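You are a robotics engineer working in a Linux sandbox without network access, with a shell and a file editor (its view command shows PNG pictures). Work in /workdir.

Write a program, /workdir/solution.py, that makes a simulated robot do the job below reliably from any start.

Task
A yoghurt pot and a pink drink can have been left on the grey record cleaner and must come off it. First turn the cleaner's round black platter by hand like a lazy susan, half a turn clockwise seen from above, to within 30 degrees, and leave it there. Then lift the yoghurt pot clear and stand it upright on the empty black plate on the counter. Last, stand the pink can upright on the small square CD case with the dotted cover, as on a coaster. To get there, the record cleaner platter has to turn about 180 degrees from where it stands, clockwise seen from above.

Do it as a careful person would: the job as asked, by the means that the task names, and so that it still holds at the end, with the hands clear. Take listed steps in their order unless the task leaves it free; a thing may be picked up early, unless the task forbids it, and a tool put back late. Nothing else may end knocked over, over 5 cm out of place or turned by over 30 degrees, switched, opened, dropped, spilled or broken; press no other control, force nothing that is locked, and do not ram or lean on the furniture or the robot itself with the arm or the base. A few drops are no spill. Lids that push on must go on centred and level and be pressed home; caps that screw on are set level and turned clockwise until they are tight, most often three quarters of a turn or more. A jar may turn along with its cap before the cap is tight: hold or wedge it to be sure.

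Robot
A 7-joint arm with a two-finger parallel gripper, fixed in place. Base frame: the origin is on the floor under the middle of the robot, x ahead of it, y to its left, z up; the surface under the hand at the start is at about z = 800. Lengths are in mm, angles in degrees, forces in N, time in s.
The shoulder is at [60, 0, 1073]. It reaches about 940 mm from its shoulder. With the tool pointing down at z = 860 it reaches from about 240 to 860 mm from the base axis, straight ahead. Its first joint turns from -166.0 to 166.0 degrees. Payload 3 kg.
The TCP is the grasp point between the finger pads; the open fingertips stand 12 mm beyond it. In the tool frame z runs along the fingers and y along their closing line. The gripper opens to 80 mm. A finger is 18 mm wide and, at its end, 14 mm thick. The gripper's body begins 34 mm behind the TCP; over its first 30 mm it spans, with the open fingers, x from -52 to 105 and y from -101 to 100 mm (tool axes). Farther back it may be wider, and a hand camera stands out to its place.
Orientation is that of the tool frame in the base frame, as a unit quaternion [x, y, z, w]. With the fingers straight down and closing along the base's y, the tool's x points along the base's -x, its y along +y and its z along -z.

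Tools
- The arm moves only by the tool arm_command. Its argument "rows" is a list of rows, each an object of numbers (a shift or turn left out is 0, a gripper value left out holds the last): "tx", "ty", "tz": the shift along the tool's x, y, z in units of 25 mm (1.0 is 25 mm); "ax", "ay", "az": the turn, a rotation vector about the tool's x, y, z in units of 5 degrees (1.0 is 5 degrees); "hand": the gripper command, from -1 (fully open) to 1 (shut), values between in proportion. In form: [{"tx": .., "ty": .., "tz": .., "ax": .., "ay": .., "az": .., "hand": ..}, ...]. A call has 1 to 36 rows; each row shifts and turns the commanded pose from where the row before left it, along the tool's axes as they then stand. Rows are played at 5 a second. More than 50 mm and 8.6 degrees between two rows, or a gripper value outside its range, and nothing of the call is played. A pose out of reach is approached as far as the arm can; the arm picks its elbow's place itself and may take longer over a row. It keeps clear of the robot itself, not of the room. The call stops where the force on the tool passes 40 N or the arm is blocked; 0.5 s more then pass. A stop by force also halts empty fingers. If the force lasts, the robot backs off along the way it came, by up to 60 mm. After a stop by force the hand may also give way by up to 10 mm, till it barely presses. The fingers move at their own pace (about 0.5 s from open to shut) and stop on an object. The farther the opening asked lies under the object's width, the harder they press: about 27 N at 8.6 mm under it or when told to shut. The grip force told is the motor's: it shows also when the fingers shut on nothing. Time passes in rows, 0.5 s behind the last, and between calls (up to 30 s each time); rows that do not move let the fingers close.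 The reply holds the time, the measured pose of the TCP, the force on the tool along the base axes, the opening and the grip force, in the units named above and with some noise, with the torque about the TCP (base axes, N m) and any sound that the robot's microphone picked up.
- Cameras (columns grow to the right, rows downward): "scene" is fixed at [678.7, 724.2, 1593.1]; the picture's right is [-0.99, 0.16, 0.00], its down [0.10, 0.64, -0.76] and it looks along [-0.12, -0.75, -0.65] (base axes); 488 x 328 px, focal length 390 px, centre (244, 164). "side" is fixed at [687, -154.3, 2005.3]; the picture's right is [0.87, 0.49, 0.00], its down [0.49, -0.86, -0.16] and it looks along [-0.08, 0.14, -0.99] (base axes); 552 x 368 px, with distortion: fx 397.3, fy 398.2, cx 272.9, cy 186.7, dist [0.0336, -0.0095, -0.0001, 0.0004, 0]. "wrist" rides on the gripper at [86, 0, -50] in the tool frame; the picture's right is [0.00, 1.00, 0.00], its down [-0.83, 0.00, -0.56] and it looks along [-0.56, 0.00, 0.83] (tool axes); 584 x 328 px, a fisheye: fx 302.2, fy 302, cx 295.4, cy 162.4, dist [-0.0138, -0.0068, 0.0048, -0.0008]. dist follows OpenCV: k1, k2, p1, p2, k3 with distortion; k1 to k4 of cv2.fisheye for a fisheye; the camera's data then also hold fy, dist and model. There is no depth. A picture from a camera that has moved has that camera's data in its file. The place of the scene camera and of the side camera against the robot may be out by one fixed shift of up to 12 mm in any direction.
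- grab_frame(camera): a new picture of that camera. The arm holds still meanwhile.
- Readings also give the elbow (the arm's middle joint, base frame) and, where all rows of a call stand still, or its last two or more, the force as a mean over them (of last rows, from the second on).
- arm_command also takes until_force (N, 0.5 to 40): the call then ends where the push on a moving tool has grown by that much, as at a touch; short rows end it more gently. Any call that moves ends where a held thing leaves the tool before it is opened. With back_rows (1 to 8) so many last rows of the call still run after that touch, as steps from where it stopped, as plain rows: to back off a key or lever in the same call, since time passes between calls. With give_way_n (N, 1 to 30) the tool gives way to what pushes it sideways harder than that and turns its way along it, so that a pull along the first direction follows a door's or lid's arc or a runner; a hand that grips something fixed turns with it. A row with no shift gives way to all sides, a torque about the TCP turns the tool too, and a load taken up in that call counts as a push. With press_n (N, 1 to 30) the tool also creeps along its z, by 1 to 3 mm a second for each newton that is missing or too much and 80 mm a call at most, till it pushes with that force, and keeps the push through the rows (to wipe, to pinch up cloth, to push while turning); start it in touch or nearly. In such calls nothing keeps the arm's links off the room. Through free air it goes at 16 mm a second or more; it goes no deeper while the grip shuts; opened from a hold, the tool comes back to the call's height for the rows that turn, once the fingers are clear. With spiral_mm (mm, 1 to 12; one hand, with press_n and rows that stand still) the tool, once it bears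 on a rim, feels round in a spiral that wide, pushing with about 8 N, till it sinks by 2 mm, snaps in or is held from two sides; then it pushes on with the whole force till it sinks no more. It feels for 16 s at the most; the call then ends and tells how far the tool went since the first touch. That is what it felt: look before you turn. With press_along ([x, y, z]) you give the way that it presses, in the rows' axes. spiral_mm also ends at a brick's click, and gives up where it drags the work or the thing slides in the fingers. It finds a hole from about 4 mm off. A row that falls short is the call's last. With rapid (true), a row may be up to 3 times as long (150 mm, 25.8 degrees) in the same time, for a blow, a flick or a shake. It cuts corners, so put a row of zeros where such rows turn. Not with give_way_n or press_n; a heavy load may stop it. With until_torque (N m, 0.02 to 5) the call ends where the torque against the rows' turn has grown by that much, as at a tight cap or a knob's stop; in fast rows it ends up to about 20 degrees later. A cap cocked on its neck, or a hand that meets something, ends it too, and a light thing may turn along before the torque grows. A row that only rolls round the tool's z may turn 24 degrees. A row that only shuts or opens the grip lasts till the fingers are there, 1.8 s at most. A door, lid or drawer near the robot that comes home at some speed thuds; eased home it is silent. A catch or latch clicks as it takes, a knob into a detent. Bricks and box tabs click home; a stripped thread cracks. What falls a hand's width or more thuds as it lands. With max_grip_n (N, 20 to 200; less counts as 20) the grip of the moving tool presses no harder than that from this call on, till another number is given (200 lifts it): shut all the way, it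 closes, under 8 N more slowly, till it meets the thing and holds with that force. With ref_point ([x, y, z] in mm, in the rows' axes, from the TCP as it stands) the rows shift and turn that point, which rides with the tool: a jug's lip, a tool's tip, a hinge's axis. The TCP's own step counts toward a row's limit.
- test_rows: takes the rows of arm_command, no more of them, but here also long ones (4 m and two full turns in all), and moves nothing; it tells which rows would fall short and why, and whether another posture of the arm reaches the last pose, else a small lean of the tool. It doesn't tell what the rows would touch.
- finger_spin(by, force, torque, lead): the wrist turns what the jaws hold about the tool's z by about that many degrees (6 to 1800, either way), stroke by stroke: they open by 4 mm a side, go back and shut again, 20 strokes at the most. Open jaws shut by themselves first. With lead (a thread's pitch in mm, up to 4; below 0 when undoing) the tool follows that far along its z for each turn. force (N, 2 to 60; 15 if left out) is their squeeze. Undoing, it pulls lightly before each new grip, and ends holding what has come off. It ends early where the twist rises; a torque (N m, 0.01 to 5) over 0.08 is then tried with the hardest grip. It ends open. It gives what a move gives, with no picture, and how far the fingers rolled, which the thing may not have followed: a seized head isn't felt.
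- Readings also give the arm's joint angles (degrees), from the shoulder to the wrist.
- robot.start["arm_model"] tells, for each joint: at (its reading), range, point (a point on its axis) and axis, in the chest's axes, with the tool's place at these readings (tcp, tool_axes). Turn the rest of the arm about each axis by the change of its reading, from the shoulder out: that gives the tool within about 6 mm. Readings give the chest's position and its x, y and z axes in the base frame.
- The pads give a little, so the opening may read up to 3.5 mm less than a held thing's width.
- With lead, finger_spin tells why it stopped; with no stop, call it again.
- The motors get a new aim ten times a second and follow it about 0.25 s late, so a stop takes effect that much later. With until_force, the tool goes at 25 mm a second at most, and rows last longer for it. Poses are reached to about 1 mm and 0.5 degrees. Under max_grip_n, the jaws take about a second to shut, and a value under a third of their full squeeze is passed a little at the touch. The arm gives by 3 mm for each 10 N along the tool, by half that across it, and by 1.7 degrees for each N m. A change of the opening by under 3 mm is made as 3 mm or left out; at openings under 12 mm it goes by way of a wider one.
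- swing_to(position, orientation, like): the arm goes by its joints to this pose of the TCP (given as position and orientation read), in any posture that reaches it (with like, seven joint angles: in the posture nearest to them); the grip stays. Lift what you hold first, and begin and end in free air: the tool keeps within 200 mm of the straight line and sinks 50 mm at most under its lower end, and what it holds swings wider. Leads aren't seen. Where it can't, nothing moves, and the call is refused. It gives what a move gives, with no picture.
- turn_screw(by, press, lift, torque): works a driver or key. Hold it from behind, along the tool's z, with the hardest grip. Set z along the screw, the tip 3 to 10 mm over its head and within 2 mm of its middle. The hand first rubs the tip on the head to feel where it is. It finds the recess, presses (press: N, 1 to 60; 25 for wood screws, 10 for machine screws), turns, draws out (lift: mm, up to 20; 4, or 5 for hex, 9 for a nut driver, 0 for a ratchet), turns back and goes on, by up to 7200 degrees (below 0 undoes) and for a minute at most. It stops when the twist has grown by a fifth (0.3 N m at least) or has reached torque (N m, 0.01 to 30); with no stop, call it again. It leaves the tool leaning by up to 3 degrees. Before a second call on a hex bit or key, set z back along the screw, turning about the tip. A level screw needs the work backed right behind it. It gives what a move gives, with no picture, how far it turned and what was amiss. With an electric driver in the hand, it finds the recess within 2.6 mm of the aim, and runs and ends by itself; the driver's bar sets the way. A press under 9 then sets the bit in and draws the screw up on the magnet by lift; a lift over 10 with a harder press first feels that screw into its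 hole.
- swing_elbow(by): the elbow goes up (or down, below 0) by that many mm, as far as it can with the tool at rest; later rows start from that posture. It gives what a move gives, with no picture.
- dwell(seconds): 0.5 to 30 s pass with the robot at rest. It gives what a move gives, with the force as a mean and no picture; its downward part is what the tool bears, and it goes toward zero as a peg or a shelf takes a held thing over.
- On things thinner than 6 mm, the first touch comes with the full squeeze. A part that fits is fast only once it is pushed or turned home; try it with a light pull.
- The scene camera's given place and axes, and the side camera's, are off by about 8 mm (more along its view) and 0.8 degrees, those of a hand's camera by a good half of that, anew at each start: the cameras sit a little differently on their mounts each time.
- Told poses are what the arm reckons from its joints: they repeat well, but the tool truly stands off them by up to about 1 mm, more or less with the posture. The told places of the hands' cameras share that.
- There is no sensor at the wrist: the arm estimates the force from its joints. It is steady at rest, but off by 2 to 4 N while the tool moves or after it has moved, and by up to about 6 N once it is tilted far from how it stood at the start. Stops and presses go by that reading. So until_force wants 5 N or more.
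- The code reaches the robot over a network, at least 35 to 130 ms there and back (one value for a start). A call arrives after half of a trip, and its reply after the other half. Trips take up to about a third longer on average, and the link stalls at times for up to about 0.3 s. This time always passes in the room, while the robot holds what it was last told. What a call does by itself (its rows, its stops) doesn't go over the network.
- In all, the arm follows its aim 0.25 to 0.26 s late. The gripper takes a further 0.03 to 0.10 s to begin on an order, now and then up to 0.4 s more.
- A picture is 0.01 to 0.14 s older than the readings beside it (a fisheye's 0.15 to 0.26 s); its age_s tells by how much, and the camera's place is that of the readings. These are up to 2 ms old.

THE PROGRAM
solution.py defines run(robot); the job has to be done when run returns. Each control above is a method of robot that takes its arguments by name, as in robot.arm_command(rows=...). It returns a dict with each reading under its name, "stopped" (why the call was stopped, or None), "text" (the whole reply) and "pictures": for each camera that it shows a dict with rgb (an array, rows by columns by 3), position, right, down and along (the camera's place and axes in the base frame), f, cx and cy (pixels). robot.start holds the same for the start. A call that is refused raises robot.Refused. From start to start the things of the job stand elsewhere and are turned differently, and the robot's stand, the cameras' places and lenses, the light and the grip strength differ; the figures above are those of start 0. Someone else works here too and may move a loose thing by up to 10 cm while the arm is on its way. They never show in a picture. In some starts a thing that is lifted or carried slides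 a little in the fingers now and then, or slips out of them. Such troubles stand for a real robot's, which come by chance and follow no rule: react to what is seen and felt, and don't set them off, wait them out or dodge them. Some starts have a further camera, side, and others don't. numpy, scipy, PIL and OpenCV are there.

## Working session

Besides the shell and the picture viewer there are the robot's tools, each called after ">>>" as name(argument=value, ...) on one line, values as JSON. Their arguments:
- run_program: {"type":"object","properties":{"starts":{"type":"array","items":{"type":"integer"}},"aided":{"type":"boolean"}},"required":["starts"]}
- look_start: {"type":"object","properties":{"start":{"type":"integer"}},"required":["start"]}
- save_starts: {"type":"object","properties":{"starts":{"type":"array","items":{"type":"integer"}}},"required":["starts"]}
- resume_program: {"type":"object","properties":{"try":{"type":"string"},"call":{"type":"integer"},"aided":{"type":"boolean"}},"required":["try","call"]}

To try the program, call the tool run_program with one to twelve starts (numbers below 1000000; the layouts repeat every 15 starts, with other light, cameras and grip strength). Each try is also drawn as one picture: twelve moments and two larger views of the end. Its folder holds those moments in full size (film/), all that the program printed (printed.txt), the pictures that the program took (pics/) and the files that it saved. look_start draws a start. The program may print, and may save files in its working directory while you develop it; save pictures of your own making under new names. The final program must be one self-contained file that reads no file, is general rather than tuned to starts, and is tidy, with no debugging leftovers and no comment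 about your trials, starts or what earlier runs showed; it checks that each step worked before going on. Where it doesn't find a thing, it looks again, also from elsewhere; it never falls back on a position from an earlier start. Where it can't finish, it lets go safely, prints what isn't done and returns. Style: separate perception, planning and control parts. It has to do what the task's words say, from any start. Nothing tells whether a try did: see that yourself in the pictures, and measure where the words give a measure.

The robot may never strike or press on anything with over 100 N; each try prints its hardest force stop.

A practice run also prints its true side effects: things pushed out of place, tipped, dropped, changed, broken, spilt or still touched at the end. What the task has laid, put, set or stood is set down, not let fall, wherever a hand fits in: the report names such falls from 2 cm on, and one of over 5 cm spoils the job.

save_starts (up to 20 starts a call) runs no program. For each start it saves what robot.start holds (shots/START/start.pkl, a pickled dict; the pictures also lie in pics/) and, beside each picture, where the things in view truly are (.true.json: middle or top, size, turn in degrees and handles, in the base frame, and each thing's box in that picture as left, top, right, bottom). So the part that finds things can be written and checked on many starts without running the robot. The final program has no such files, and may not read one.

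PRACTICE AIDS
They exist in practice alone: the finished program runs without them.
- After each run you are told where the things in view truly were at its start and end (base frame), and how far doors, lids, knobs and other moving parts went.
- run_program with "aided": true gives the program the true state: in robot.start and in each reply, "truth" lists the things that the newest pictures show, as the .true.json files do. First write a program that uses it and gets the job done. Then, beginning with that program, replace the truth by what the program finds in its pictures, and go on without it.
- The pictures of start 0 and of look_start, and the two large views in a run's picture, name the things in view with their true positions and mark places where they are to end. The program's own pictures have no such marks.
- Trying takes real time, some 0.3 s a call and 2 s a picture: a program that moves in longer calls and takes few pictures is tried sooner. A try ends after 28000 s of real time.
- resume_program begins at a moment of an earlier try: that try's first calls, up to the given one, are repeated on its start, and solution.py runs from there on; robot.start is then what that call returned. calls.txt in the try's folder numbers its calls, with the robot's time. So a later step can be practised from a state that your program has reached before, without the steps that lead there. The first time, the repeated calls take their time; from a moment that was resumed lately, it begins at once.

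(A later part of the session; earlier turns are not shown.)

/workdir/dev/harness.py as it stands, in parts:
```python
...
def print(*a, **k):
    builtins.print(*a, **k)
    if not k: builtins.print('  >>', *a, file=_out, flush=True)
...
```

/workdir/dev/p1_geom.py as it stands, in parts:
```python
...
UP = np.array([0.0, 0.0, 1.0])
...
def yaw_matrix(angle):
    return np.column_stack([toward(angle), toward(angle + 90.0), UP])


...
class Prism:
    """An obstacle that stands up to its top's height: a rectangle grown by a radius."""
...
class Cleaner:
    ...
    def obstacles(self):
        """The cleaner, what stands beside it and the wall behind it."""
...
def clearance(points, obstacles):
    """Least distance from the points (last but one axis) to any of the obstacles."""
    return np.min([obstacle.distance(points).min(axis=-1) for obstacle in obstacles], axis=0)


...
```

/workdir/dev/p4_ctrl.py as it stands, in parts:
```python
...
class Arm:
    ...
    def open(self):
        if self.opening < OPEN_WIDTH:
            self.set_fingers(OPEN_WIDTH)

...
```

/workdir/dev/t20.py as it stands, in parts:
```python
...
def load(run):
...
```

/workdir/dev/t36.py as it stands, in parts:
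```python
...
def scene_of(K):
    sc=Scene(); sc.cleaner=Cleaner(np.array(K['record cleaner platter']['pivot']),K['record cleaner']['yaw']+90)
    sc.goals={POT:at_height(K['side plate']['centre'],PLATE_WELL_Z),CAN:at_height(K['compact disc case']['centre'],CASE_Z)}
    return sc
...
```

>>> run_program(starts=[403,406,408,409], aided=true)

```text
start 403: the program ran to its end; ended at 224 s after 97 calls; force stops 0; side effects: soda can tipped; yoghurt cup was dragged, not carried; picture: runs/034_start403/film.png
truly, at the start (base frame, mm): record cleaner platter middle [409.0, 607.0, 924.0], turned to 0.0 degrees (shut 0.0, open 360.0); yoghurt pot middle [372.0, 689.0, 966.0], turned 111.0 degrees; side plate middle [361.0, 163.0, 810.0], turned 45.0 degrees; drink can middle [400.0, 563.0, 989.0], turned -48.0 degrees; compact disc case middle [916.0, 195.0, 805.0], turned -37.0 degrees; record cleaner vacuum button middle [375.0, 403.0, 913.0], slid to -0.0 (shut 0.0, open 2.0); record cleaner fluid button middle [403.0, 375.0, 913.0], slid to -0.0 (shut 0.0, open 2.0); record cleaner turn button middle [431.0, 346.0, 913.0], slid to -0.0 (shut 0.0, open 2.0); record cleaner power button middle [460.0, 318.0, 913.0], slid to -0.0 (shut 0.0, open 2.0); record cleaner velvet lips middle [542.0, 421.0, 935.0], slid to -0.0 (shut 0.0, open 4.0); record cleaner suction arm middle [587.0, 466.0, 948.0], turned to 0.0 degrees (shut 0.0, open 50.0)
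truly, at the end (base frame, mm): record cleaner platter middle [409.0, 607.0, 924.0], turned to 67.5 degrees (shut 0.0, open 360.0); yoghurt pot middle [471.0, 672.0, 966.0], turned 44.0 degrees; side plate middle [361.0, 163.0, 810.0], turned 45.0 degrees; drink can middle [778.0, 354.0, 833.0], turned 77.0 degrees; compact disc case middle [916.0, 195.0, 805.0], turned -37.0 degrees; record cleaner suction arm middle [587.0, 466.0, 948.0], turned to 0.0 degrees (shut 0.0, open 50.0); record cleaner velvet lips middle [542.0, 421.0, 935.0], slid to -0.0 (shut 0.0, open 4.0); disc polisher lid middle [657.0, 218.0, 842.0], turned to -0.0 degrees (shut 0.0, open 105.0); record cleaner power button middle [460.0, 318.0, 913.0], slid to -0.0 (shut 0.0, open 2.0); disc polisher middle [622.0, 184.0, 820.0], turned -45.0 degrees; record cleaner turn button middle [431.0, 346.0, 913.0], slid to -0.0 (shut 0.0, open 2.0); disc polisher crank middle [571.0, 125.0, 850.0], turned to 0.0 degrees (shut 0.0, open 360.0); record cleaner fluid button middle [403.0, 375.0, 913.0], slid to -0.0 (shut 0.0, open 2.0); record cleaner plug middle [657.0, 713.0, 940.0], turned -45.0 degrees; record cleaner vacuum button middle [375.0, 403.0, 913.0], slid to -0.0 (shut 0.0, open 2.0)
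truly, parts that move: record cleaner platter turns from 0 (shut) to 360 (open) degrees: 0 at the start, 0 to 68.1 on the way, 67.5 at the end; record cleaner vacuum button slides from 0 (shut) to 2 (open) mm: -0 at the start, -0 to -0 on the way, -0 at the end; record cleaner fluid button slides from 0 (shut) to 2 (open) mm: -0 at the start, -0 to -0 on the way, -0 at the end; record cleaner turn button slides from 0 (shut) to 2 (open) mm: -0 at the start, -0 to -0 on the way, -0 at the end; record cleaner power button slides from 0 (shut) to 2 (open) mm: -0 at the start, -0 to -0 on the way, -0 at the end; record cleaner velvet lips slides from 0 (shut) to 4 (open) mm: -0 at the start, -0 to -0 on the way, -0 at the end; record cleaner suction arm turns from 0 (shut) to 50 (open) degrees: 0 at the start, 0 to 0 on the way, 0 at the end; disc polisher lid turns from 0 (shut) to 105 (open) degrees: -0 at the start, -0 to -0 on the way, -0 at the end
Setback: the pink can is not where it was.
Setback: practice drop.
Setback: the arm was stopped (stopped in row 6: the arm was blocked (forearm on something outside); the commanded pose is now the measured one).
Setback: the arm was stopped (stopped in row 5: the arm was blocked (forearm on something outside); the commanded pose is now the measured one).
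Setback: the arm was stopped (stopped in row 3: the arm was blocked (forearm on something outside); the commanded pose is now the measured one).
Setback: the arm was stopped (stopped in row 3: the arm was blocked (forearm on something outside); the commanded pose is now the measured one).
Setback: the arm was stopped (stopped in row 4: the arm was blocked (forearm on something outside); the commanded pose is now the measured one).
Setback: the arm was stopped (stopped in row 5: the arm was blocked (forearm on something outside); the commanded pose is now the measured one).
Setback: the arm was stopped (stopped in row 3: the arm was blocked; the commanded pose is now the measured one).
Setback: the arm was stopped (stopped in row 5: the arm was blocked (forearm on something outside); the commanded pose is now the measured one).
Setback: the pink can could not be stood on the CD case.
Not done: stand the pink can on the CD case.

start 406: the program ran to its end; ended at 147 s after 60 calls; force stops 0; side effects: none; picture: runs/034_start406/film.png
truly, at the start (base frame, mm): record cleaner platter middle [718.0, 290.0, 924.0], turned to -0.0 degrees (shut 0.0, open 360.0); yoghurt pot middle [778.0, 342.0, 966.0], turned -160.0 degrees; side plate middle [371.0, 55.0, 810.0], turned 87.0 degrees; drink can middle [675.0, 325.0, 989.0], turned -96.0 degrees; compact disc case middle [812.0, -301.0, 805.0], turned -164.0 degrees; record cleaner vacuum button middle [550.0, 170.0, 913.0], slid to -0.0 (shut 0.0, open 2.0); record cleaner fluid button middle [550.0, 130.0, 913.0], slid to -0.0 (shut 0.0, open 2.0); record cleaner turn button middle [550.0, 90.0, 913.0], slid to -0.0 (shut 0.0, open 2.0); record cleaner power button middle [550.0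, 50.0, 913.0], slid to -0.0 (shut 0.0, open 2.0); record cleaner velvet lips middle [681.0, 65.0, 935.0], slid to -0.0 (shut 0.0, open 4.0)
truly, at the end (base frame, mm): record cleaner platter middle [718.0, 290.0, 924.0], turned to -0.2 degrees (shut 0.0, open 360.0); yoghurt pot middle [778.0, 342.0, 966.0], turned -159.0 degrees; side plate middle [371.0, 55.0, 810.0], turned 87.0 degrees; drink can middle [814.0, -301.0, 868.0], turned -79.0 degrees; compact disc case middle [812.0, -301.0, 805.0], turned -164.0 degrees; disc polisher lid middle [619.0, -160.0, 842.0], turned to -0.0 degrees (shut 0.0, open 105.0); disc polisher middle [570.0, -160.0, 820.0], turned -90.0 degrees; disc polisher crank middle [492.0, -165.0, 850.0], turned to 0.0 degrees (shut 0.0, open 360.0); record cleaner suction arm middle [745.0, 65.0, 948.0], turned to 0.0 degrees (shut 0.0, open 50.0); record cleaner velvet lips middle [681.0, 65.0, 935.0], slid to -0.0 (shut 0.0, open 4.0)
truly, parts that move: record cleaner platter turns from 0 (shut) to 360 (open) degrees: -0 at the start, -0.2 to -0 on the way, -0.2 at the end; record cleaner vacuum button slides from 0 (shut) to 2 (open) mm: -0 at the start, -0 to -0 on the way, -0 at the end; record cleaner fluid button slides from 0 (shut) to 2 (open) mm: -0 at the start, -0 to -0 on the way, -0 at the end; record cleaner turn button slides from 0 (shut) to 2 (open) mm: -0 at the start, -0 to -0 on the way, -0 at the end; record cleaner power button slides from 0 (shut) to 2 (open) mm: -0 at the start, -0 to -0 on the way, -0 at the end; record cleaner velvet lips slides from 0 (shut) to 4 (open) mm: -0 at the start, -0 to -0 on the way, -0 at the end; record cleaner suction arm turns from 0 (shut) to 50 (open) degrees: 0 at the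 start, 0 to 0 on the way, 0 at the end; disc polisher lid turns from 0 (shut) to 105 (open) degrees: -0 at the start, -0 to -0 on the way, -0 at the end
Setback: practice drop.
Setback: the pink can is not where it was.
Done; the platter has turned by 180 degrees.

start 408: the program ran to its end; ended at 107 s after 56 calls; force stops 0; side effects: yoghurt cup was dragged, not carried; picture: runs/034_start408/film.png
truly, at the start (base frame, mm): record cleaner platter middle [374.0, 783.0, 924.0], turned to 0.0 degrees (shut 0.0, open 360.0); yoghurt pot middle [398.0, 855.0, 966.0], turned 168.0 degrees; side plate middle [312.0, 391.0, 810.0], turned -132.0 degrees; drink can middle [286.0, 800.0, 989.0], turned 121.0 degrees; compact disc case middle [742.0, 170.0, 805.0], turned -62.0 degrees
truly, at the end (base frame, mm): record cleaner platter middle [374.0, 783.0, 924.0], turned to -272.9 degrees (shut 0.0, open 360.0); yoghurt pot middle [446.0, 762.0, 966.0], turned 80.0 degrees; side plate middle [312.0, 391.0, 810.0], turned -132.0 degrees; drink can middle [394.0, 872.0, 989.0], turned 20.0 degrees; compact disc case middle [742.0, 170.0, 805.0], turned -62.0 degrees; record cleaner vacuum button middle [340.0, 580.0, 913.0], slid to -0.0 (shut 0.0, open 2.0); record cleaner fluid button middle [368.0, 551.0, 913.0], slid to -0.0 (shut 0.0, open 2.0); record cleaner velvet lips middle [506.0, 598.0, 935.0], slid to -0.0 (shut 0.0, open 4.0); record cleaner turn button middle [396.0, 523.0, 913.0], slid to -0.0 (shut 0.0, open 2.0); record cleaner suction arm middle [551.0, 643.0, 948.0], turned to 0.0 degrees (shut 0.0, open 50.0); record cleaner power button middle [424.0, 495.0, 913.0], slid to -0.0 (shut 0.0, open 2.0); record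 cleaner middle [396.0, 735.0, 867.0], turned -45.0 degrees; record cleaner plug middle [622.0, 890.0, 940.0], turned -45.0 degrees
truly, parts that move: record cleaner platter turns from 0 (shut) to 360 (open) degrees: 0 at the start, -272.9 to 0 on the way, -272.9 at the end; record cleaner vacuum button slides from 0 (shut) to 2 (open) mm: -0 at the start, -0 to -0 on the way, -0 at the end; record cleaner fluid button slides from 0 (shut) to 2 (open) mm: -0 at the start, -0 to -0 on the way, -0 at the end; record cleaner turn button slides from 0 (shut) to 2 (open) mm: -0 at the start, -0 to -0 on the way, -0 at the end; record cleaner power button slides from 0 (shut) to 2 (open) mm: -0 at the start, -0 to -0 on the way, -0 at the end; record cleaner suction arm turns from 0 (shut) to 50 (open) degrees: 0 at the start, 0 to 0 on the way, 0 at the end; record cleaner velvet lips slides from 0 (shut) to 4 (open) mm: -0 at the start, -0 to -0 on the way, -0 at the end; disc polisher lid turns from 0 (shut) to 105 (open) degrees: -0 at the start, -0 to -0 on the way, -0 at the end
Setback: the pink can has slid in the fingers.
Setback: the pink can is not where it was.
Setback: the pink can can't be reached.
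Setback: the pink can can't be reached.
Setback: the pink can can't be reached.
Setback: the pink can can't be reached.
Setback: the pink can can't be reached.
Setback: the pink can can't be reached.
Setback: the pink can can't be reached.
Setback: the pink can can't be reached.
Setback: the pink can could not be stood on the CD case.
Not done: stand the pink can on the CD case.

start 409: the program ran to its end; ended at 222 s after 93 calls; force stops 0; side effects: none; picture: runs/034_start409/film.png
truly, at the start (base frame, mm): record cleaner platter middle [338.0, 677.0, 924.0], turned to -0.0 degrees (shut 0.0, open 360.0); yoghurt pot middle [347.0, 777.0, 966.0], turned 123.0 degrees; side plate middle [175.0, 333.0, 810.0], turned 114.0 degrees; drink can middle [265.0, 634.0, 989.0], turned -162.0 degrees; compact disc case middle [902.0, 258.0, 805.0], turned 148.0 degrees; record cleaner vacuum button middle [304.0, 474.0, 913.0], slid to -0.0 (shut 0.0, open 2.0); record cleaner fluid button middle [332.0, 445.0, 913.0], slid to -0.0 (shut 0.0, open 2.0); record cleaner turn button middle [361.0, 417.0, 913.0], slid to -0.0 (shut 0.0, open 2.0); record cleaner power button middle [389.0, 389.0, 913.0], slid to -0.0 (shut 0.0, open 2.0); record cleaner velvet lips middle [471.0, 492.0, 935.0], slid to -0.0 (shut 0.0, open 4.0); record cleaner suction arm middle [516.0, 537.0, 948.0], turned to 0.0 degrees (shut 0.0, open 50.0); record cleaner middle [361.0, 629.0, 867.0], turned -45.0 degrees
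truly, at the end (base frame, mm): record cleaner platter middle [338.0, 677.0, 924.0], turned to -0.7 degrees (shut 0.0, open 360.0); yoghurt pot middle [346.0, 777.0, 966.0], turned 123.0 degrees; side plate middle [175.0, 333.0, 810.0], turned 114.0 degrees; drink can middle [902.0, 256.0, 868.0], turned 134.0 degrees; compact disc case middle [902.0, 258.0, 805.0], turned 148.0 degrees; disc polisher lid middle [586.0, 289.0, 842.0], turned to -0.0 degrees (shut 0.0, open 105.0)
truly, parts that move: record cleaner platter turns from 0 (shut) to 360 (open) degrees: -0 at the start, -0.7 to -0 on the way, -0.7 at the end; record cleaner vacuum button slides from 0 (shut) to 2 (open) mm: -0 at the start, -0 to -0 on the way, -0 at the end; record cleaner fluid button slides from 0 (shut) to 2 (open) mm: -0 at the start, -0 to -0 on the way, -0 at the end; record cleaner turn button slides from 0 (shut) to 2 (open) mm: -0 at the start, -0 to -0 on the way, -0 at the end; record cleaner power button slides from 0 (shut) to 2 (open) mm: -0 at the start, -0 to -0 on the way, -0 at the end; record cleaner velvet lips slides from 0 (shut) to 4 (open) mm: -0 at the start, -0 to -0 on the way, -0 at the end; record cleaner suction arm turns from 0 (shut) to 50 (open) degrees: 0 at the start, 0 to 0 on the way, 0 at the end; disc polisher crank turns from 0 (shut) to 360 (open) degrees: 0 at the start, 0 to 0 on the way, 0 at the end
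Setback: practice drop.
Setback: the arm was stopped (stopped in row 5: the held thing left the tool; the commanded pose is now the measured one).
Done; the platter has turned by 180 degrees.
```

```bash
cd /workdir && for s in 403 408; do echo == $s; grep -v "sight_" runs/034_start$s/trace.txt | sed -n '18,62p' | cut -c1-215; done
```

```text
== 403
17 arm 6  t 43.8 [379.5, 528.0, 1067.5] F [0.6, 1.3, 1.4] w 79.9 gf 0.1 q [74, 2, -13, 137, 12, -4, -190]  
18 look wrist
      TRUE platter 55.4
      TRUE yoghurt pot [372.0, 689.0, 966.0] -> [455.0, 683.0, 966.0] tilt 0
      TRUE drink can [400.0, 563.0, 989.0] -> [371.0, 633.0, 989.0] tilt 0
  >> Setback: the pink can is not where it was.
19 arm 10  t 46.8 [350.8, 588.3, 1202.3] F [0.5, 0.9, 0.9] w 79.9 gf 0.2 q [76, 0, -12, 112, -1, 34, -179]  
20 look wrist
      TRUE platter 68.1
      TRUE yoghurt pot [455.0, 683.0, 966.0] -> [471.0, 671.0, 966.0] tilt 0
      TRUE drink can [371.0, 633.0, 989.0] -> [378.0, 641.0, 989.0] tilt 0
21 arm 19  t 55.1 [417.0, 604.2, 1201.7] F [-0.6, 0.8, 1.9] w 79.9 gf 0.0 q [77, 32, -22, 57, -2, 92, -96]  
22 look wrist
23 arm 19  t 60.1 [360.2, 604.7, 1136.8] F [-0.6, -0.2, 1.5] w 79.9 gf 0.0 q [71, 5, -8, 122, 2, 9, -181]  
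24 look wrist
25 arm 6  t 62.0 [361.3, 603.7, 1067.6] F [0.6, 0.3, 1.4] w 79.9 gf 0.1 q [72, 11, -7, 125, 10, -1, -189]  
26 look wrist
27 arm 5  t 63.8 [361.4, 603.6, 1066.3] F [0.6, -0.4, 1.1] w 79.9 gf 0.0 q [72, 11, -7, 125, 11, -1, -188]  
28 arm 11 {'until_force': 8.0} t 66.6 [378.0, 640.1, 1028.3] F [-0.5, 0.3, 1.0] w 79.9 gf 0.0 q [68, 20, -3, 117, 11, -3, -189]  
29 arm 4 {'max_grip_n': 45.0} t 68.2 [378.0, 639.6, 1028.7] F [0.1, -0.6, 2.0] w 65.1 gf 23.1 q [68, 20, -3, 117, 11, -3, -189]  
30 arm 7  t 70.3 [378.0, 640.2, 1053.4] F [0.2, 0.5, -2.6] w 65.1 gf 24.0 q [69, 18, -5, 117, 9, 0, -188]  
  ## tip at [773. 342. 800.] heading 238
31 arm 32  t 77.4 [771.9, 341.0, 957.8] F [-0.2, 1.3, -2.2] w 65.1 gf 23.6 q [43, 58, -35, 54, 33, 74, -45]  
32 arm 5  t 79.0 [773.0, 342.2, 920.3] F [0.4, 0.2, -2.2] w 65.1 gf 23.7 q [43, 60, -34, 55, 33, 70, -44]  
33 arm 23 {'until_force': 6.0} t 83.5 [772.3, 342.1, 887.5] F [0.1, 0.6, -1.9] w 65.1 gf 24.4 q [43, 62, -33, 57, 33, 67, -45] stopped in row 19: TOUCH 
34 arm 4 {'max_grip_n': 20.0} t 85.5 [772.6, 342.0, 888.0] F [0.5, 0.7, 1.7] w 79.9 gf 0.1 q [43, 62, -33, 57, 33, 67, -45]  
35 arm 6  t 87.3 [772.8, 341.9, 968.0] F [1.1, 0.7, 1.5] w 79.9 gf 0.0 q [42, 57, -33, 52, 30, 75, -43]  
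  >> Setback: practice drop.
36 arm 11  t 90.2 [668.9, 292.8, 1049.0] F [-0.3, 0.7, 2.4] w 79.9 gf 0.1 q [63, 32, -48, 88, 25, 71, -14]  
37 look wrist
      TRUE platter 67.5
      TRUE drink can [378.0, 641.0, 989.0] -> [767.0, 335.0, 833.0] tilt 90
  ## shift (90, False, 0.0, array([778., 353., 800.]), 166)
38 arm 11  t 96.0 [747.6, 302.7, 964.7] F [-0.3, -0.7, 1.3] w 79.9 gf 0.0 q [46, 49, -35, 68, 28, 71, -46]  
39 look wrist
40 arm 6  t 98.2 [747.5, 302.5, 893.7] F [0.0, 1.0, 1.5] w 79.9 gf 0.0 q [46, 54, -34, 71, 30, 64, -48]  
41 arm 11 {'until_force': 8.0} t 101.0 [747.1, 304.6, 839.3] F [0.8, 1.2, 0.9] w 79.9 gf 0.0 q [45, 58, -32, 71, 31, 59, -48]  
42 arm 4 {'max_grip_n': 45.0} t 102.6 [747.0, 304.6, 839.2] F [0.8, 1.6, 0.3] w 65.1 gf 24.0 q [45, 58, -32, 71, 31, 59, -48]  
43 arm 7  t 104.8 [747.0, 304.3, 864.1] F [-0.3, 0.0, -1.8] w 65.1 gf 23.9 q [46, 57, -34, 71, 32, 62, -48]  
44 arm 16  t 108.6 [742.4, 361.5, 878.8] F [0.2, -0.9, -2.9] w 65.1 gf 24.1 q [51, 63, -42, 61, 39, 69, 26]  
45 arm 5  t 110.2 [742.4, 361.3, 866.2] F [-0.2, 0.6, 2.3] w 65.1 gf 24.4 q [52, 63, -41, 62, 40, 67, 26]  
46 arm 17 {'until_force': 6.0} t 114.0 [742.1, 361.6, 838.9] F [-0.5, -0.3, -0.4] w 65.1 gf 24.0 q [50, 66, -40, 61, 40, 66, 26] stopped in row 16: TOUCH 
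47 arm 4 {'max_grip_n': 20.0} t 115.6 [742.2, 361.5, 838.9] F [0.6, -0.2, 1.6] w 79.9 gf 0.1 q [50, 66, -40, 60, 40, 66, 26]  
48 arm 8  t 117.8 [742.7, 361.6, 893.8] F [1.0, 0.8, 1.4] w 79.9 gf 0.0 q [50, 61, -40, 60, 38, 70, 27]  
49 arm 36  t 125.8 [713.5, 368.4, 956.8] F [-0.8, -0.4, 1.3] w 79.9 gf 0.1 q [57, 38, -30, 95, -10, 32, -123]  
== 408
17 arm 32  t 48.4 [275.0, 765.2, 1136.8] F [-1.6, -0.3, 2.2] w 79.9 gf 0.0 q [63, 26, 13, 92, -13, 18, -171]  
18 look wrist
19 arm 6  t 50.2 [275.0, 760.4, 1067.0] F [-2.1, -1.3, 3.3] w 79.9 gf 0.1 q [65, 29, 9, 97, -14, 10, -170]  
20 look wrist
21 arm 2  t 51.3 [276.0, 760.9, 1067.4] F [-2.6, -0.5, 3.3] w 79.9 gf 0.0 q [65, 29, 9, 97, -14, 10, -170]  
22 arm 12 {'until_force': 8.0} t 54.3 [286.7, 798.9, 1028.8] F [-2.7, 0.0, 2.9] w 79.9 gf 0.0 q [67, 39, 8, 87, -16, 10, -169]  
23 arm 4 {'max_grip_n': 45.0} t 55.8 [286.9, 798.7, 1028.8] F [-4.5, -0.2, 2.2] w 65.2 gf 20.8 q [66, 39, 8, 87, -16, 10, -169]  
24 arm 7  t 59.0 [287.2, 799.1, 1052.7] F [-0.5, -1.1, 0.0] w 60.1 gf 20.1 q [66, 37, 9, 86, -16, 12, -169]  
25 arm 5  t 61.4 [286.7, 797.9, 1054.0] F [0.0, -1.3, 0.9] w 59.4 gf 18.3 q [66, 37, 9, 86, -16, 12, -169]  
26 arm 30 {'until_force': 6.0} t 62.7 [287.0, 797.6, 1054.0] F [-1.3, -1.1, 0.9] w 59.4 gf 17.9 q [65, 37, 10, 86, -16, 13, -170] stopped in row 4: TOUCH 
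27 arm 30 {'until_force': 6.0} t 64.0 [287.5, 798.2, 1054.0] F [-1.5, -1.4, 2.7] w 59.4 gf 18.3 q [65, 37, 10, 86, -16, 13, -169] stopped in row 4: TOUCH 
28 arm 4 {'max_grip_n': 20.0} t 65.6 [286.8, 797.9, 1054.2] F [-1.6, -1.2, 3.1] w 79.9 gf 0.0 q [65, 37, 10, 86, -16, 13, -169]  
29 arm 8  t 67.7 [275.4, 760.9, 1092.6] F [-1.5, 0.6, 1.4] w 79.9 gf 0.0 q [63, 27, 12, 96, -16, 12, -169]  
  >> Setback: the pink can has slid in the fingers.
30 arm 9  t 70.1 [276.4, 757.0, 1202.8] F [-2.7, -0.4, 1.9] w 79.9 gf 0.1 q [60, 26, 18, 78, -11, 44, -174]  
31 look wrist
      TRUE platter -1.1
32 arm 8  t 72.8 [276.6, 759.3, 1137.2] F [-2.4, -1.6, 0.7] w 79.9 gf 0.2 q [62, 24, 14, 94, -14, 18, -171]  
33 look wrist
34 arm 6  t 74.7 [276.5, 758.6, 1066.7] F [-3.3, -0.6, 0.6] w 79.9 gf 0.0 q [63, 29, 11, 98, -18, 9, -167]  
35 look wrist
      TRUE platter -119.3
      TRUE yoghurt pot [397.0, 855.0, 966.0] -> [299.0, 770.0, 966.0] tilt 0
      TRUE drink can [287.0, 798.0, 989.0] -> [395.0, 695.0, 989.0] tilt 0
  >> Setback: the pink can is not where it was.
36 arm 12  t 78.0 [276.2, 755.8, 1203.3] F [-2.8, -0.4, 0.5] w 79.9 gf 0.0 q [61, 25, 17, 78, -10, 44, -175]  
37 look wrist
      TRUE platter -272.9
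      TRUE yoghurt pot [299.0, 770.0, 966.0] -> [446.0, 762.0, 966.0] tilt 0
      TRUE drink can [395.0, 695.0, 989.0] -> [394.0, 872.0, 989.0] tilt 0
38 arm 19  t 86.1 [294.1, 660.9, 1201.7] F [1.0, -1.4, -1.3] w 79.9 gf 0.0 q [73, 31, 3, 56, -16, 93, -90]  
39 look wrist
  >> Setback: the pink can can't be reached.
40 arm 8  t 89.0 [347.5, 638.9, 1200.7] F [0.7, -0.1, 0.5] w 79.9 gf 0.1 q [69, 30, 2, 57, -15, 92, -89]  
41 look wrist
  >> Setback: the pink can can't be reached.
42 arm 7  t 91.5 [346.6, 638.2, 1201.7] F [-0.4, 0.3, -0.9] w 79.9 gf 0.1 q [69, 30, 2, 58, -15, 92, -90]  
43 look wrist
  >> Setback: the pink can can't be reached.
44 arm 7  t 94.0 [346.2, 639.4, 1201.4] F [-1.3, -0.2, -1.3] w 79.9 gf 0.0 q [69, 30, 2, 57, -15, 93, -89]  
45 look wrist
  >> Setback: the pink can can't be reached.
46 arm 4  t 95.9 [345.8, 639.9, 1201.4] F [-0.4, 0.3, 0.0] w 79.9 gf 0.1 q [69, 31, 2, 56, -15, 93, -89]  
47 look wrist
  >> Setback: the pink can can't be reached.
```

View /workdir/runs/034_start403/film.png

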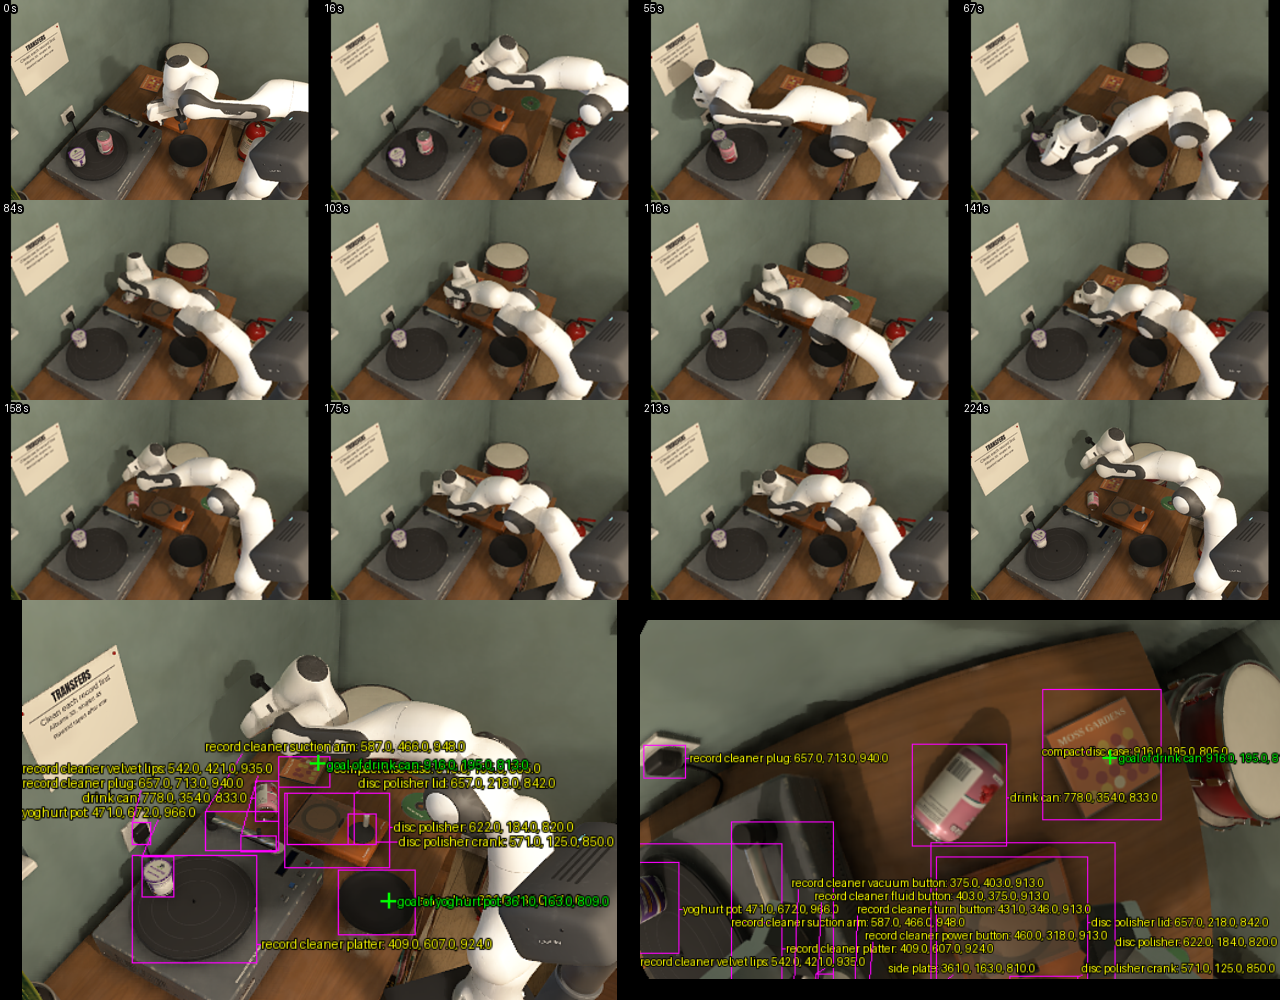

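```bash
cd /workdir && grep -v "sight_" runs/034_start403/trace.txt | sed -n '62,92p' | cut -c1-200; for s in 406 409; do echo == $s; grep -v "sight_" runs/034_start$s/trace.txt | sed -n '/practice drop/,$p' | grep -E "##|>>|TRUE drink|until_force|45.0" | cut -c1-170; done; python3 - <<'E'
import pickle,numpy as np
s=pickle.load(open('/workdir/runs/034_start403/log.pkl','rb'))[0]; m=s['arm_model']
for k in m: print(k,np.round(m[k],1).tolist() if not isinstance(m[k],str) else m[k])
print(s['chest position'])
E
```

```text
49 arm 36  t 125.8 [713.5, 368.4, 956.8] F [-0.8, -0.4, 1.3] w 79.9 gf 0.1 q [57, 38, -30, 95, -10, 32, -123]  
50 arm 2  t 126.8 [713.6, 368.2, 956.1] F [0.1, -0.6, 1.3] w 79.9 gf 0.0 q [57, 38, -30, 95, -10, 32, -123]  
51 look wrist
      TRUE drink can [767.0, 335.0, 833.0] -> [778.0, 354.0, 833.0] tilt 90
52 arm 6  t 128.8 [713.9, 368.1, 892.1] F [-0.5, -0.3, 2.4] w 79.9 gf 0.1 q [55, 44, -28, 95, -9, 25, -121] stopped in row 6: the arm was blocked (forearm on something outside) 
  >> Setback: the arm was stopped (stopped in row 6: the arm was blocked (forearm on something outside); the commanded pose is now the measured one).
53 arm 16  t 132.7 [739.6, 334.1, 1070.8] F [0.0, 0.0, 1.4] w 79.9 gf 0.1 q [30, 23, -4, 99, 3, 24, -182]  
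54 look wrist
55 arm 12  t 137.3 [712.4, 369.4, 956.0] F [-0.5, -0.2, 2.5] w 79.9 gf 0.0 q [56, 37, -29, 96, -11, 30, -123]  
56 look wrist
57 arm 6  t 139.5 [713.1, 369.0, 889.4] F [0.0, 0.4, 1.9] w 79.9 gf 0.0 q [54, 44, -27, 95, -11, 25, -120]  
58 arm 5  t 140.9 [713.3, 368.2, 887.8] F [0.4, 0.4, 1.3] w 79.9 gf 0.1 q [54, 44, -27, 95, -11, 25, -120] stopped in row 5: the arm was blocked (forearm on something outside) 
  >> Setback: the arm was stopped (stopped in row 5: the arm was blocked (forearm on something outside); the commanded pose is now the measured one).
59 arm 16  t 144.9 [739.6, 335.1, 1071.4] F [-0.5, 0.7, 0.6] w 79.9 gf 0.1 q [29, 23, -3, 99, 2, 24, -181]  
60 look wrist
61 arm 12  t 149.7 [713.3, 368.9, 955.8] F [-0.6, -0.3, 1.9] w 79.9 gf 0.0 q [55, 37, -27, 95, -12, 31, -122]  
62 look wrist
63 arm 6  t 151.8 [713.4, 368.1, 886.0] F [-0.6, 0.5, 0.6] w 79.9 gf 0.0 q [53, 44, -26, 95, -13, 25, -119]  
64 arm 11 {'until_force': 8.0} t 153.7 [709.8, 360.4, 891.5] F [-0.1, 0.7, 0.9] w 79.9 gf 0.0 q [54, 42, -26, 97, -14, 24, -118] stopped in row 3: the arm was blocked (forearm on something outside) 
  >> Setback: the arm was stopped (stopped in row 3: the arm was blocked (forearm on something outside); the commanded pose is now the measured one).
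65 arm 16  t 157.6 [739.5, 333.2, 1071.5] F [0.2, 0.2, 1.1] w 79.9 gf 0.0 q [25, 23, 1, 100, 0, 23, -180]  
66 look wrist
67 arm 12  t 162.4 [713.2, 369.1, 955.2] F [0.9, 0.5, 1.4] w 79.9 gf 0.0 q [52, 36, -24, 95, -15, 32, -120]  
68 look wrist
69 arm 6  t 164.4 [712.6, 368.3, 885.8] F [0.4, 0.7, 2.8] w 79.9 gf 0.0 q [53, 43, -25, 95, -14, 25, -118]  
70 arm 12 {'until_force': 8.0} t 166.4 [704.5, 362.8, 886.0] F [-0.7, -0.3, 0.7] w 79.9 gf 0.0 q [53, 42, -26, 98, -15, 24, -117] stopped in row 3: the arm was blocked (forearm on something outside) 
  >> Setback: the arm was stopped (stopped in row 3: the arm was blocked (forearm on something outside); the commanded pose is now the measured one).
71 arm 16  t 170.4 [739.1, 334.1, 1071.6] F [0.1, 0.8, 1.5] w 79.9 gf 0.1 q [25, 23, 1, 99, -1, 24, -180]  
72 look wrist
73 arm 12  t 175.1 [713.4, 369.1, 955.4] F [-1.2, -0.1, 2.0] w 79.9 gf 0.0 q [53, 36, -25, 95, -14, 31, -121]  
74 look wrist
== 406
  >> Setback: practice drop.
      TRUE drink can [675.0, 325.0, 989.0] -> [637.0, -388.0, 833.0] tilt 90
  ## shift (-90, True, 0.0, array([ 649., -391.,  800.]), 146)
  >> Setback: the pink can is not where it was.
  ## shift (90, False, 0.0, array([ 649., -391.,  800.]), 146)
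38 arm 12 {'until_force': 8.0} t 92.6 [598.8, -385.4, 839.1] F [-0.2, 0.3, 0.9] w 79.8 gf 0.0 q [-28, 37, -8, 101, 7, 42, -35]  
39 arm 4 {'max_grip_n': 45.0} t 94.1 [598.6, -385.4, 838.9] F [-1.4, 1.0, 3.1] w 65.3 gf 32.4 q [-28, 37, -8, 101, 7, 42, -35]  
43 arm 16 {'until_force': 6.0} t 104.0 [619.1, -371.5, 838.9] F [0.0, 0.2, -0.8] w 65.3 gf 31.7 q [-22, 39, -12, 98, 12, 44, -7] stopped in row 16: TOUCH 
      TRUE drink can [637.0, -388.0, 833.0] -> [654.0, -390.0, 833.0] tilt 90
50 arm 12 {'until_force': 8.0} t 121.7 [620.6, -369.4, 837.7] F [-0.2, -1.2, 2.3] w 80.0 gf 0.1 q [-37, 36, 0, 118, -24, -4, -160]  
51 arm 4 {'max_grip_n': 45.0} t 123.3 [620.6, -369.4, 837.7] F [-0.3, -1.2, 2.6] w 65.1 gf 32.5 q [-37, 36, 0, 118, -24, -4, -159]  
55 arm 16 {'until_force': 6.0} t 135.7 [808.5, -303.5, 906.3] F [2.2, -1.1, -0.5] w 65.1 gf 32.1 q [-58, 63, 44, 74, 32, 40, -101] stopped in row 15: TOUCH 
      TRUE drink can [654.0, -390.0, 833.0] -> [814.0, -301.0, 868.0] tilt 0
  >> Done; the platter has turned by 180 degrees.
== 409
  >> Setback: practice drop.
      TRUE drink can [265.0, 634.0, 989.0] -> [644.0, 436.0, 833.0] tilt 90
  ## shift (90, False, -25.0, array([676., 450., 800.]), 296)
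34 arm 12 {'until_force': 8.0} t 83.7 [638.4, 400.7, 839.2] F [0.1, 0.2, 0.3] w 80.0 gf 0.1 q [25, 57, 9, 64, 9, 78, -50]  
35 arm 4 {'max_grip_n': 45.0} t 85.3 [638.2, 400.2, 837.9] F [0.7, 0.4, 0.3] w 65.5 gf 29.2 q [25, 57, 9, 64, 10, 78, -51]  
39 arm 16 {'until_force': 6.0} t 95.7 [692.3, 417.8, 838.8] F [0.4, 0.1, -1.1] w 65.5 gf 28.8 q [27, 54, 9, 70, -9, 56, -79] stopped in row 16: TOUCH 
      TRUE drink can [644.0, 436.0, 833.0] -> [679.0, 452.0, 833.0] tilt 90
46 arm 12 {'until_force': 8.0} t 113.3 [696.8, 415.4, 838.7] F [0.8, -1.2, -1.0] w 79.6 gf 0.2 q [29, 56, -3, 68, 38, 61, 71]  
47 arm 4 {'max_grip_n': 45.0} t 114.9 [696.8, 415.5, 838.8] F [0.9, -1.2, -0.9] w 65.4 gf 28.7 q [29, 56, -3, 68, 38, 61, 71]  
51 arm 16 {'until_force': 6.0} t 126.2 [901.5, 259.9, 910.8] F [1.2, -0.1, -2.6] w 65.0 gf 28.2 q [48, 75, -52, 67, 0, 8, 62] stopped in row 13: TOUCH 
52 arm 6 {'until_force': 6.0} t 127.5 [901.5, 260.2, 910.7] F [2.4, -0.5, -1.2] w 65.0 gf 27.9 q [49, 75, -53, 67, 0, 8, 62] stopped in row 4: TOUCH 
      TRUE drink can [679.0, 452.0, 833.0] -> [942.0, 252.0, 868.0] tilt 0
66 arm 12 {'until_force': 8.0} t 167.7 [939.3, 251.2, 906.1] F [-0.1, -1.0, -2.4] w 80.0 gf 0.2 q [11, 72, 9, 47, -18, 11, -170]  
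67 arm 4 {'max_grip_n': 45.0} t 169.2 [940.2, 251.9, 906.3] F [1.4, -1.3, 1.2] w 65.5 gf 28.9 q [11, 73, 9, 47, -19, 11, -170]  
  >> Setback: the arm was stopped (stopped in row 5: the held thing left the tool; the commanded pose is now the measured one).
      TRUE drink can [942.0, 252.0, 868.0] -> [939.0, 245.0, 868.0] tilt 0
77 arm 6  t 194.2 [903.6, 232.4, 945.0] F [-0.4, -0.5, 0.0] w 80.0 gf 0.0 q [8, 56, 9, 70, -23, 11, -165]  
80 arm 11 {'until_force': 8.0} t 198.7 [936.3, 244.1, 906.4] F [1.1, -1.3, -1.0] w 80.0 gf 0.1 q [9, 71, 13, 48, -21, 18, -170]  
81 arm 4 {'max_grip_n': 45.0} t 200.2 [936.3, 244.4, 906.1] F [0.7, -2.0, -0.8] w 65.2 gf 29.5 q [9, 71, 12, 48, -21, 18, -170]  
      TRUE drink can [939.0, 245.0, 868.0] -> [807.0, 229.0, 898.0] tilt 1
87 arm 16 {'until_force': 6.0} t 211.8 [900.1, 256.5, 909.9] F [0.8, -1.5, -3.7] w 65.2 gf 28.8 q [9, 60, 10, 67, -24, 9, -164] stopped in row 14: TOUCH 
88 arm 5 {'until_force': 6.0} t 213.0 [899.6, 256.2, 910.1] F [0.1, -1.6, -3.9] w 65.2 gf 28.9 q [9, 60, 10, 67, -24, 9, -164] stopped in row 3: TOUCH 
      TRUE drink can [807.0, 229.0, 898.0] -> [902.0, 256.0, 868.0] tilt 0
  >> Done; the platter has turned by 180 degrees.
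at [51.1, -35.0, 2.0, 132.0, 1.2, 83.0, 52.8]
range [[-164.0, 164.0], [-99.0, 99.0], [-164.0, 164.0], [6.0, 174.0], [-164.0, 164.0], [-33.0, 179.0], [-209.0, 119.0]]
point [[60.0, 0.0, 0.0], [60.0, 0.0, 0.0], [-53.9, -141.0, 258.9], [-13.7, -86.7, 306.1], [223.0, 224.8, 341.1], [223.0, 224.8, 341.1], [276.4, 294.7, 234.1]]
axis [[0.0, 0.0, 1.0], [-0.8, 0.6, 0.0], [-0.4, -0.4, 0.8], [-0.8, 0.6, -0.0], [0.6, 0.8, -0.1], [-0.8, 0.6, 0.0], [-0.0, 0.0, -1.0]]Traceback (most recent call last):
  File "<stdin>", line 3, in <module>
    return _wrapfunc(a, 'round', decimals=decimals, out=out)
    return _wrapit(obj, method, *args, **kwds)
    result = getattr(arr, method)(*args, **kwds)
numpy._core._exceptions._UFuncOutputCastingError: Cannot cast ufunc 'multiply' output from dtype('float64') to dtype('bool') with casting rule 'same_kind'
```

```bash
cd /workdir && cat > dev/t43.py <<'E'
exec(open('dev/t36.py').read().split("if __name__")[0])
import re,ast
def fk(st,q):
    m=st['arm_model']; P=np.array(m['point'],float)+st['chest position']; A=np.array(m['axis'],float); tcp=np.array(m['tcp'],float)+st['chest position']
    for i in range(7):
        R=Rotation.from_rotvec(A[i]/np.linalg.norm(A[i])*(q[i]-m['at'][i]),degrees=True).as_matrix()
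        P[i+1:]=(P[i+1:]-P[i])@R.T+P[i]; A[i+1:]=A[i+1:]@R.T; tcp=R@(tcp-P[i])+P[i]
    return P,A,tcp
def rows(run):
    st=pickle.load(open(run+'/log.pkl','rb'))[0]; n=int(run.split('start')[1])%15
    if n not in LAY: return
    sc=scene_of(LAY[n])
    for l in open(run+'/trace.txt'):
        m=re.search(r'^(\d+) arm .* t [\d.]+ (\[.*?\]) F .* q (\[.*?\])(.*)',l)
        if m: yield st,sc,int(m[1]),np.array(ast.literal_eval(m[2])),ast.literal_eval(m[3]),m[4]
if __name__=='__main__':
  for run in sorted(glob.glob(sys.argv[1])):
    out=[]
    for st,sc,call,pos,q,txt in rows(run):
        P,A,tcp=fk(st,q); ob=sc.cleaner.obstacles()+[Prism(UP*800,2000)]
        W=P[5]; line=W+np.outer(np.linspace(0,300,11),-A[4]); side=line[:6]+A[5]*85; side2=line[:6]-A[5]*85
        loc=lambda p:np.round((p-sc.cleaner.pivot)@yaw_matrix(sc.cleaner.yaw)+[0,0,932]).astype(int).tolist()
        out.append((clearance(line,ob),call,round(clearance(side,ob)),round(clearance(side2,ob)),loc(W),np.round(A[5],2).tolist(),'blocked' in txt))
    out.sort()
    for o in out[:int(sys.argv[2])]: print(run[5:],round(o[0]),*o[1:])
E
python3 dev/t43.py 'runs/034_start403' 12; python3 dev/t43.py 'runs/034_start40[69]' 2;  python3 dev/t43.py 'runs/03[0-3]*' 1
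```

```text
034_start403 104 69 48 181 [-92, -302, 1048] [-0.64, 0.63, -0.44] False
034_start403 104 75 47 182 [-92, -304, 1046] [-0.64, 0.64, -0.43] False
034_start403 104 81 46 182 [-92, -304, 1046] [-0.64, 0.62, -0.44] False
034_start403 105 52 46 184 [-92, -304, 1046] [-0.6, 0.68, -0.43] True
034_start403 105 87 43 183 [-93, -306, 1043] [-0.66, 0.6, -0.45] False
034_start403 105 57 44 184 [-93, -307, 1043] [-0.61, 0.66, -0.44] False
034_start403 105 58 44 184 [-93, -307, 1043] [-0.61, 0.66, -0.44] True
034_start403 106 63 41 185 [-94, -309, 1041] [-0.62, 0.64, -0.45] False
034_start403 106 93 41 183 [-94, -309, 1041] [-0.66, 0.6, -0.45] False
034_start403 107 64 49 184 [-99, -301, 1049] [-0.64, 0.63, -0.45] True
034_start403 109 88 38 188 [-92, -316, 1039] [-0.65, 0.61, -0.46] True
034_start403 109 94 36 189 [-92, -318, 1037] [-0.65, 0.6, -0.46] True
034_start406 132 50 69 186 [-263, -588, 971] [0.26, 0.95, -0.18] False
034_start406 132 51 69 186 [-263, -588, 971] [0.26, 0.95, -0.18] False
030_start314 149 73 121 190 [-219, -592, 996] [-0.24, 0.97, 0.06] False
030_start404 154 80 119 194 [-222, -600, 995] [-0.27, 0.96, 0.02] False
030_start500 170 54 167 192 [-110, -159, 1133] [-0.67, 0.5, -0.55] False
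030_start501 150 58 157 166 [-64, -548, 995] [-0.26, 0.96, 0.09] False
030_start502 148 67 153 171 [-62, -557, 991] [-0.36, 0.93, 0.09] False
030_start503 117 74 111 161 [-221, -549, 990] [-0.24, 0.96, 0.11] False
030_start504 156 75 116 184 [-222, -611, 986] [-0.25, 0.97, 0.02] False
030_start505 137 66 150 161 [-129, -528, 997] [-0.3, 0.95, 0.08] FalseTraceback (most recent call last):
  File "/workdir/dev/t43.py", line 19, in <module>
    for st,sc,call,pos,q,txt in rows(run):
                                ~~~~^^^^^
  File "/workdir/dev/t43.py", line 10, in rows
    st=pickle.load(open(run+'/log.pkl','rb'))[0]; n=int(run.split('start')[1])%15
                   ~~~~^^^^^^^^^^^^^^^^^^^^^
FileNotFoundError: [Errno 2] No such file or directory: 'runs/031_start500/log.pkl'
```

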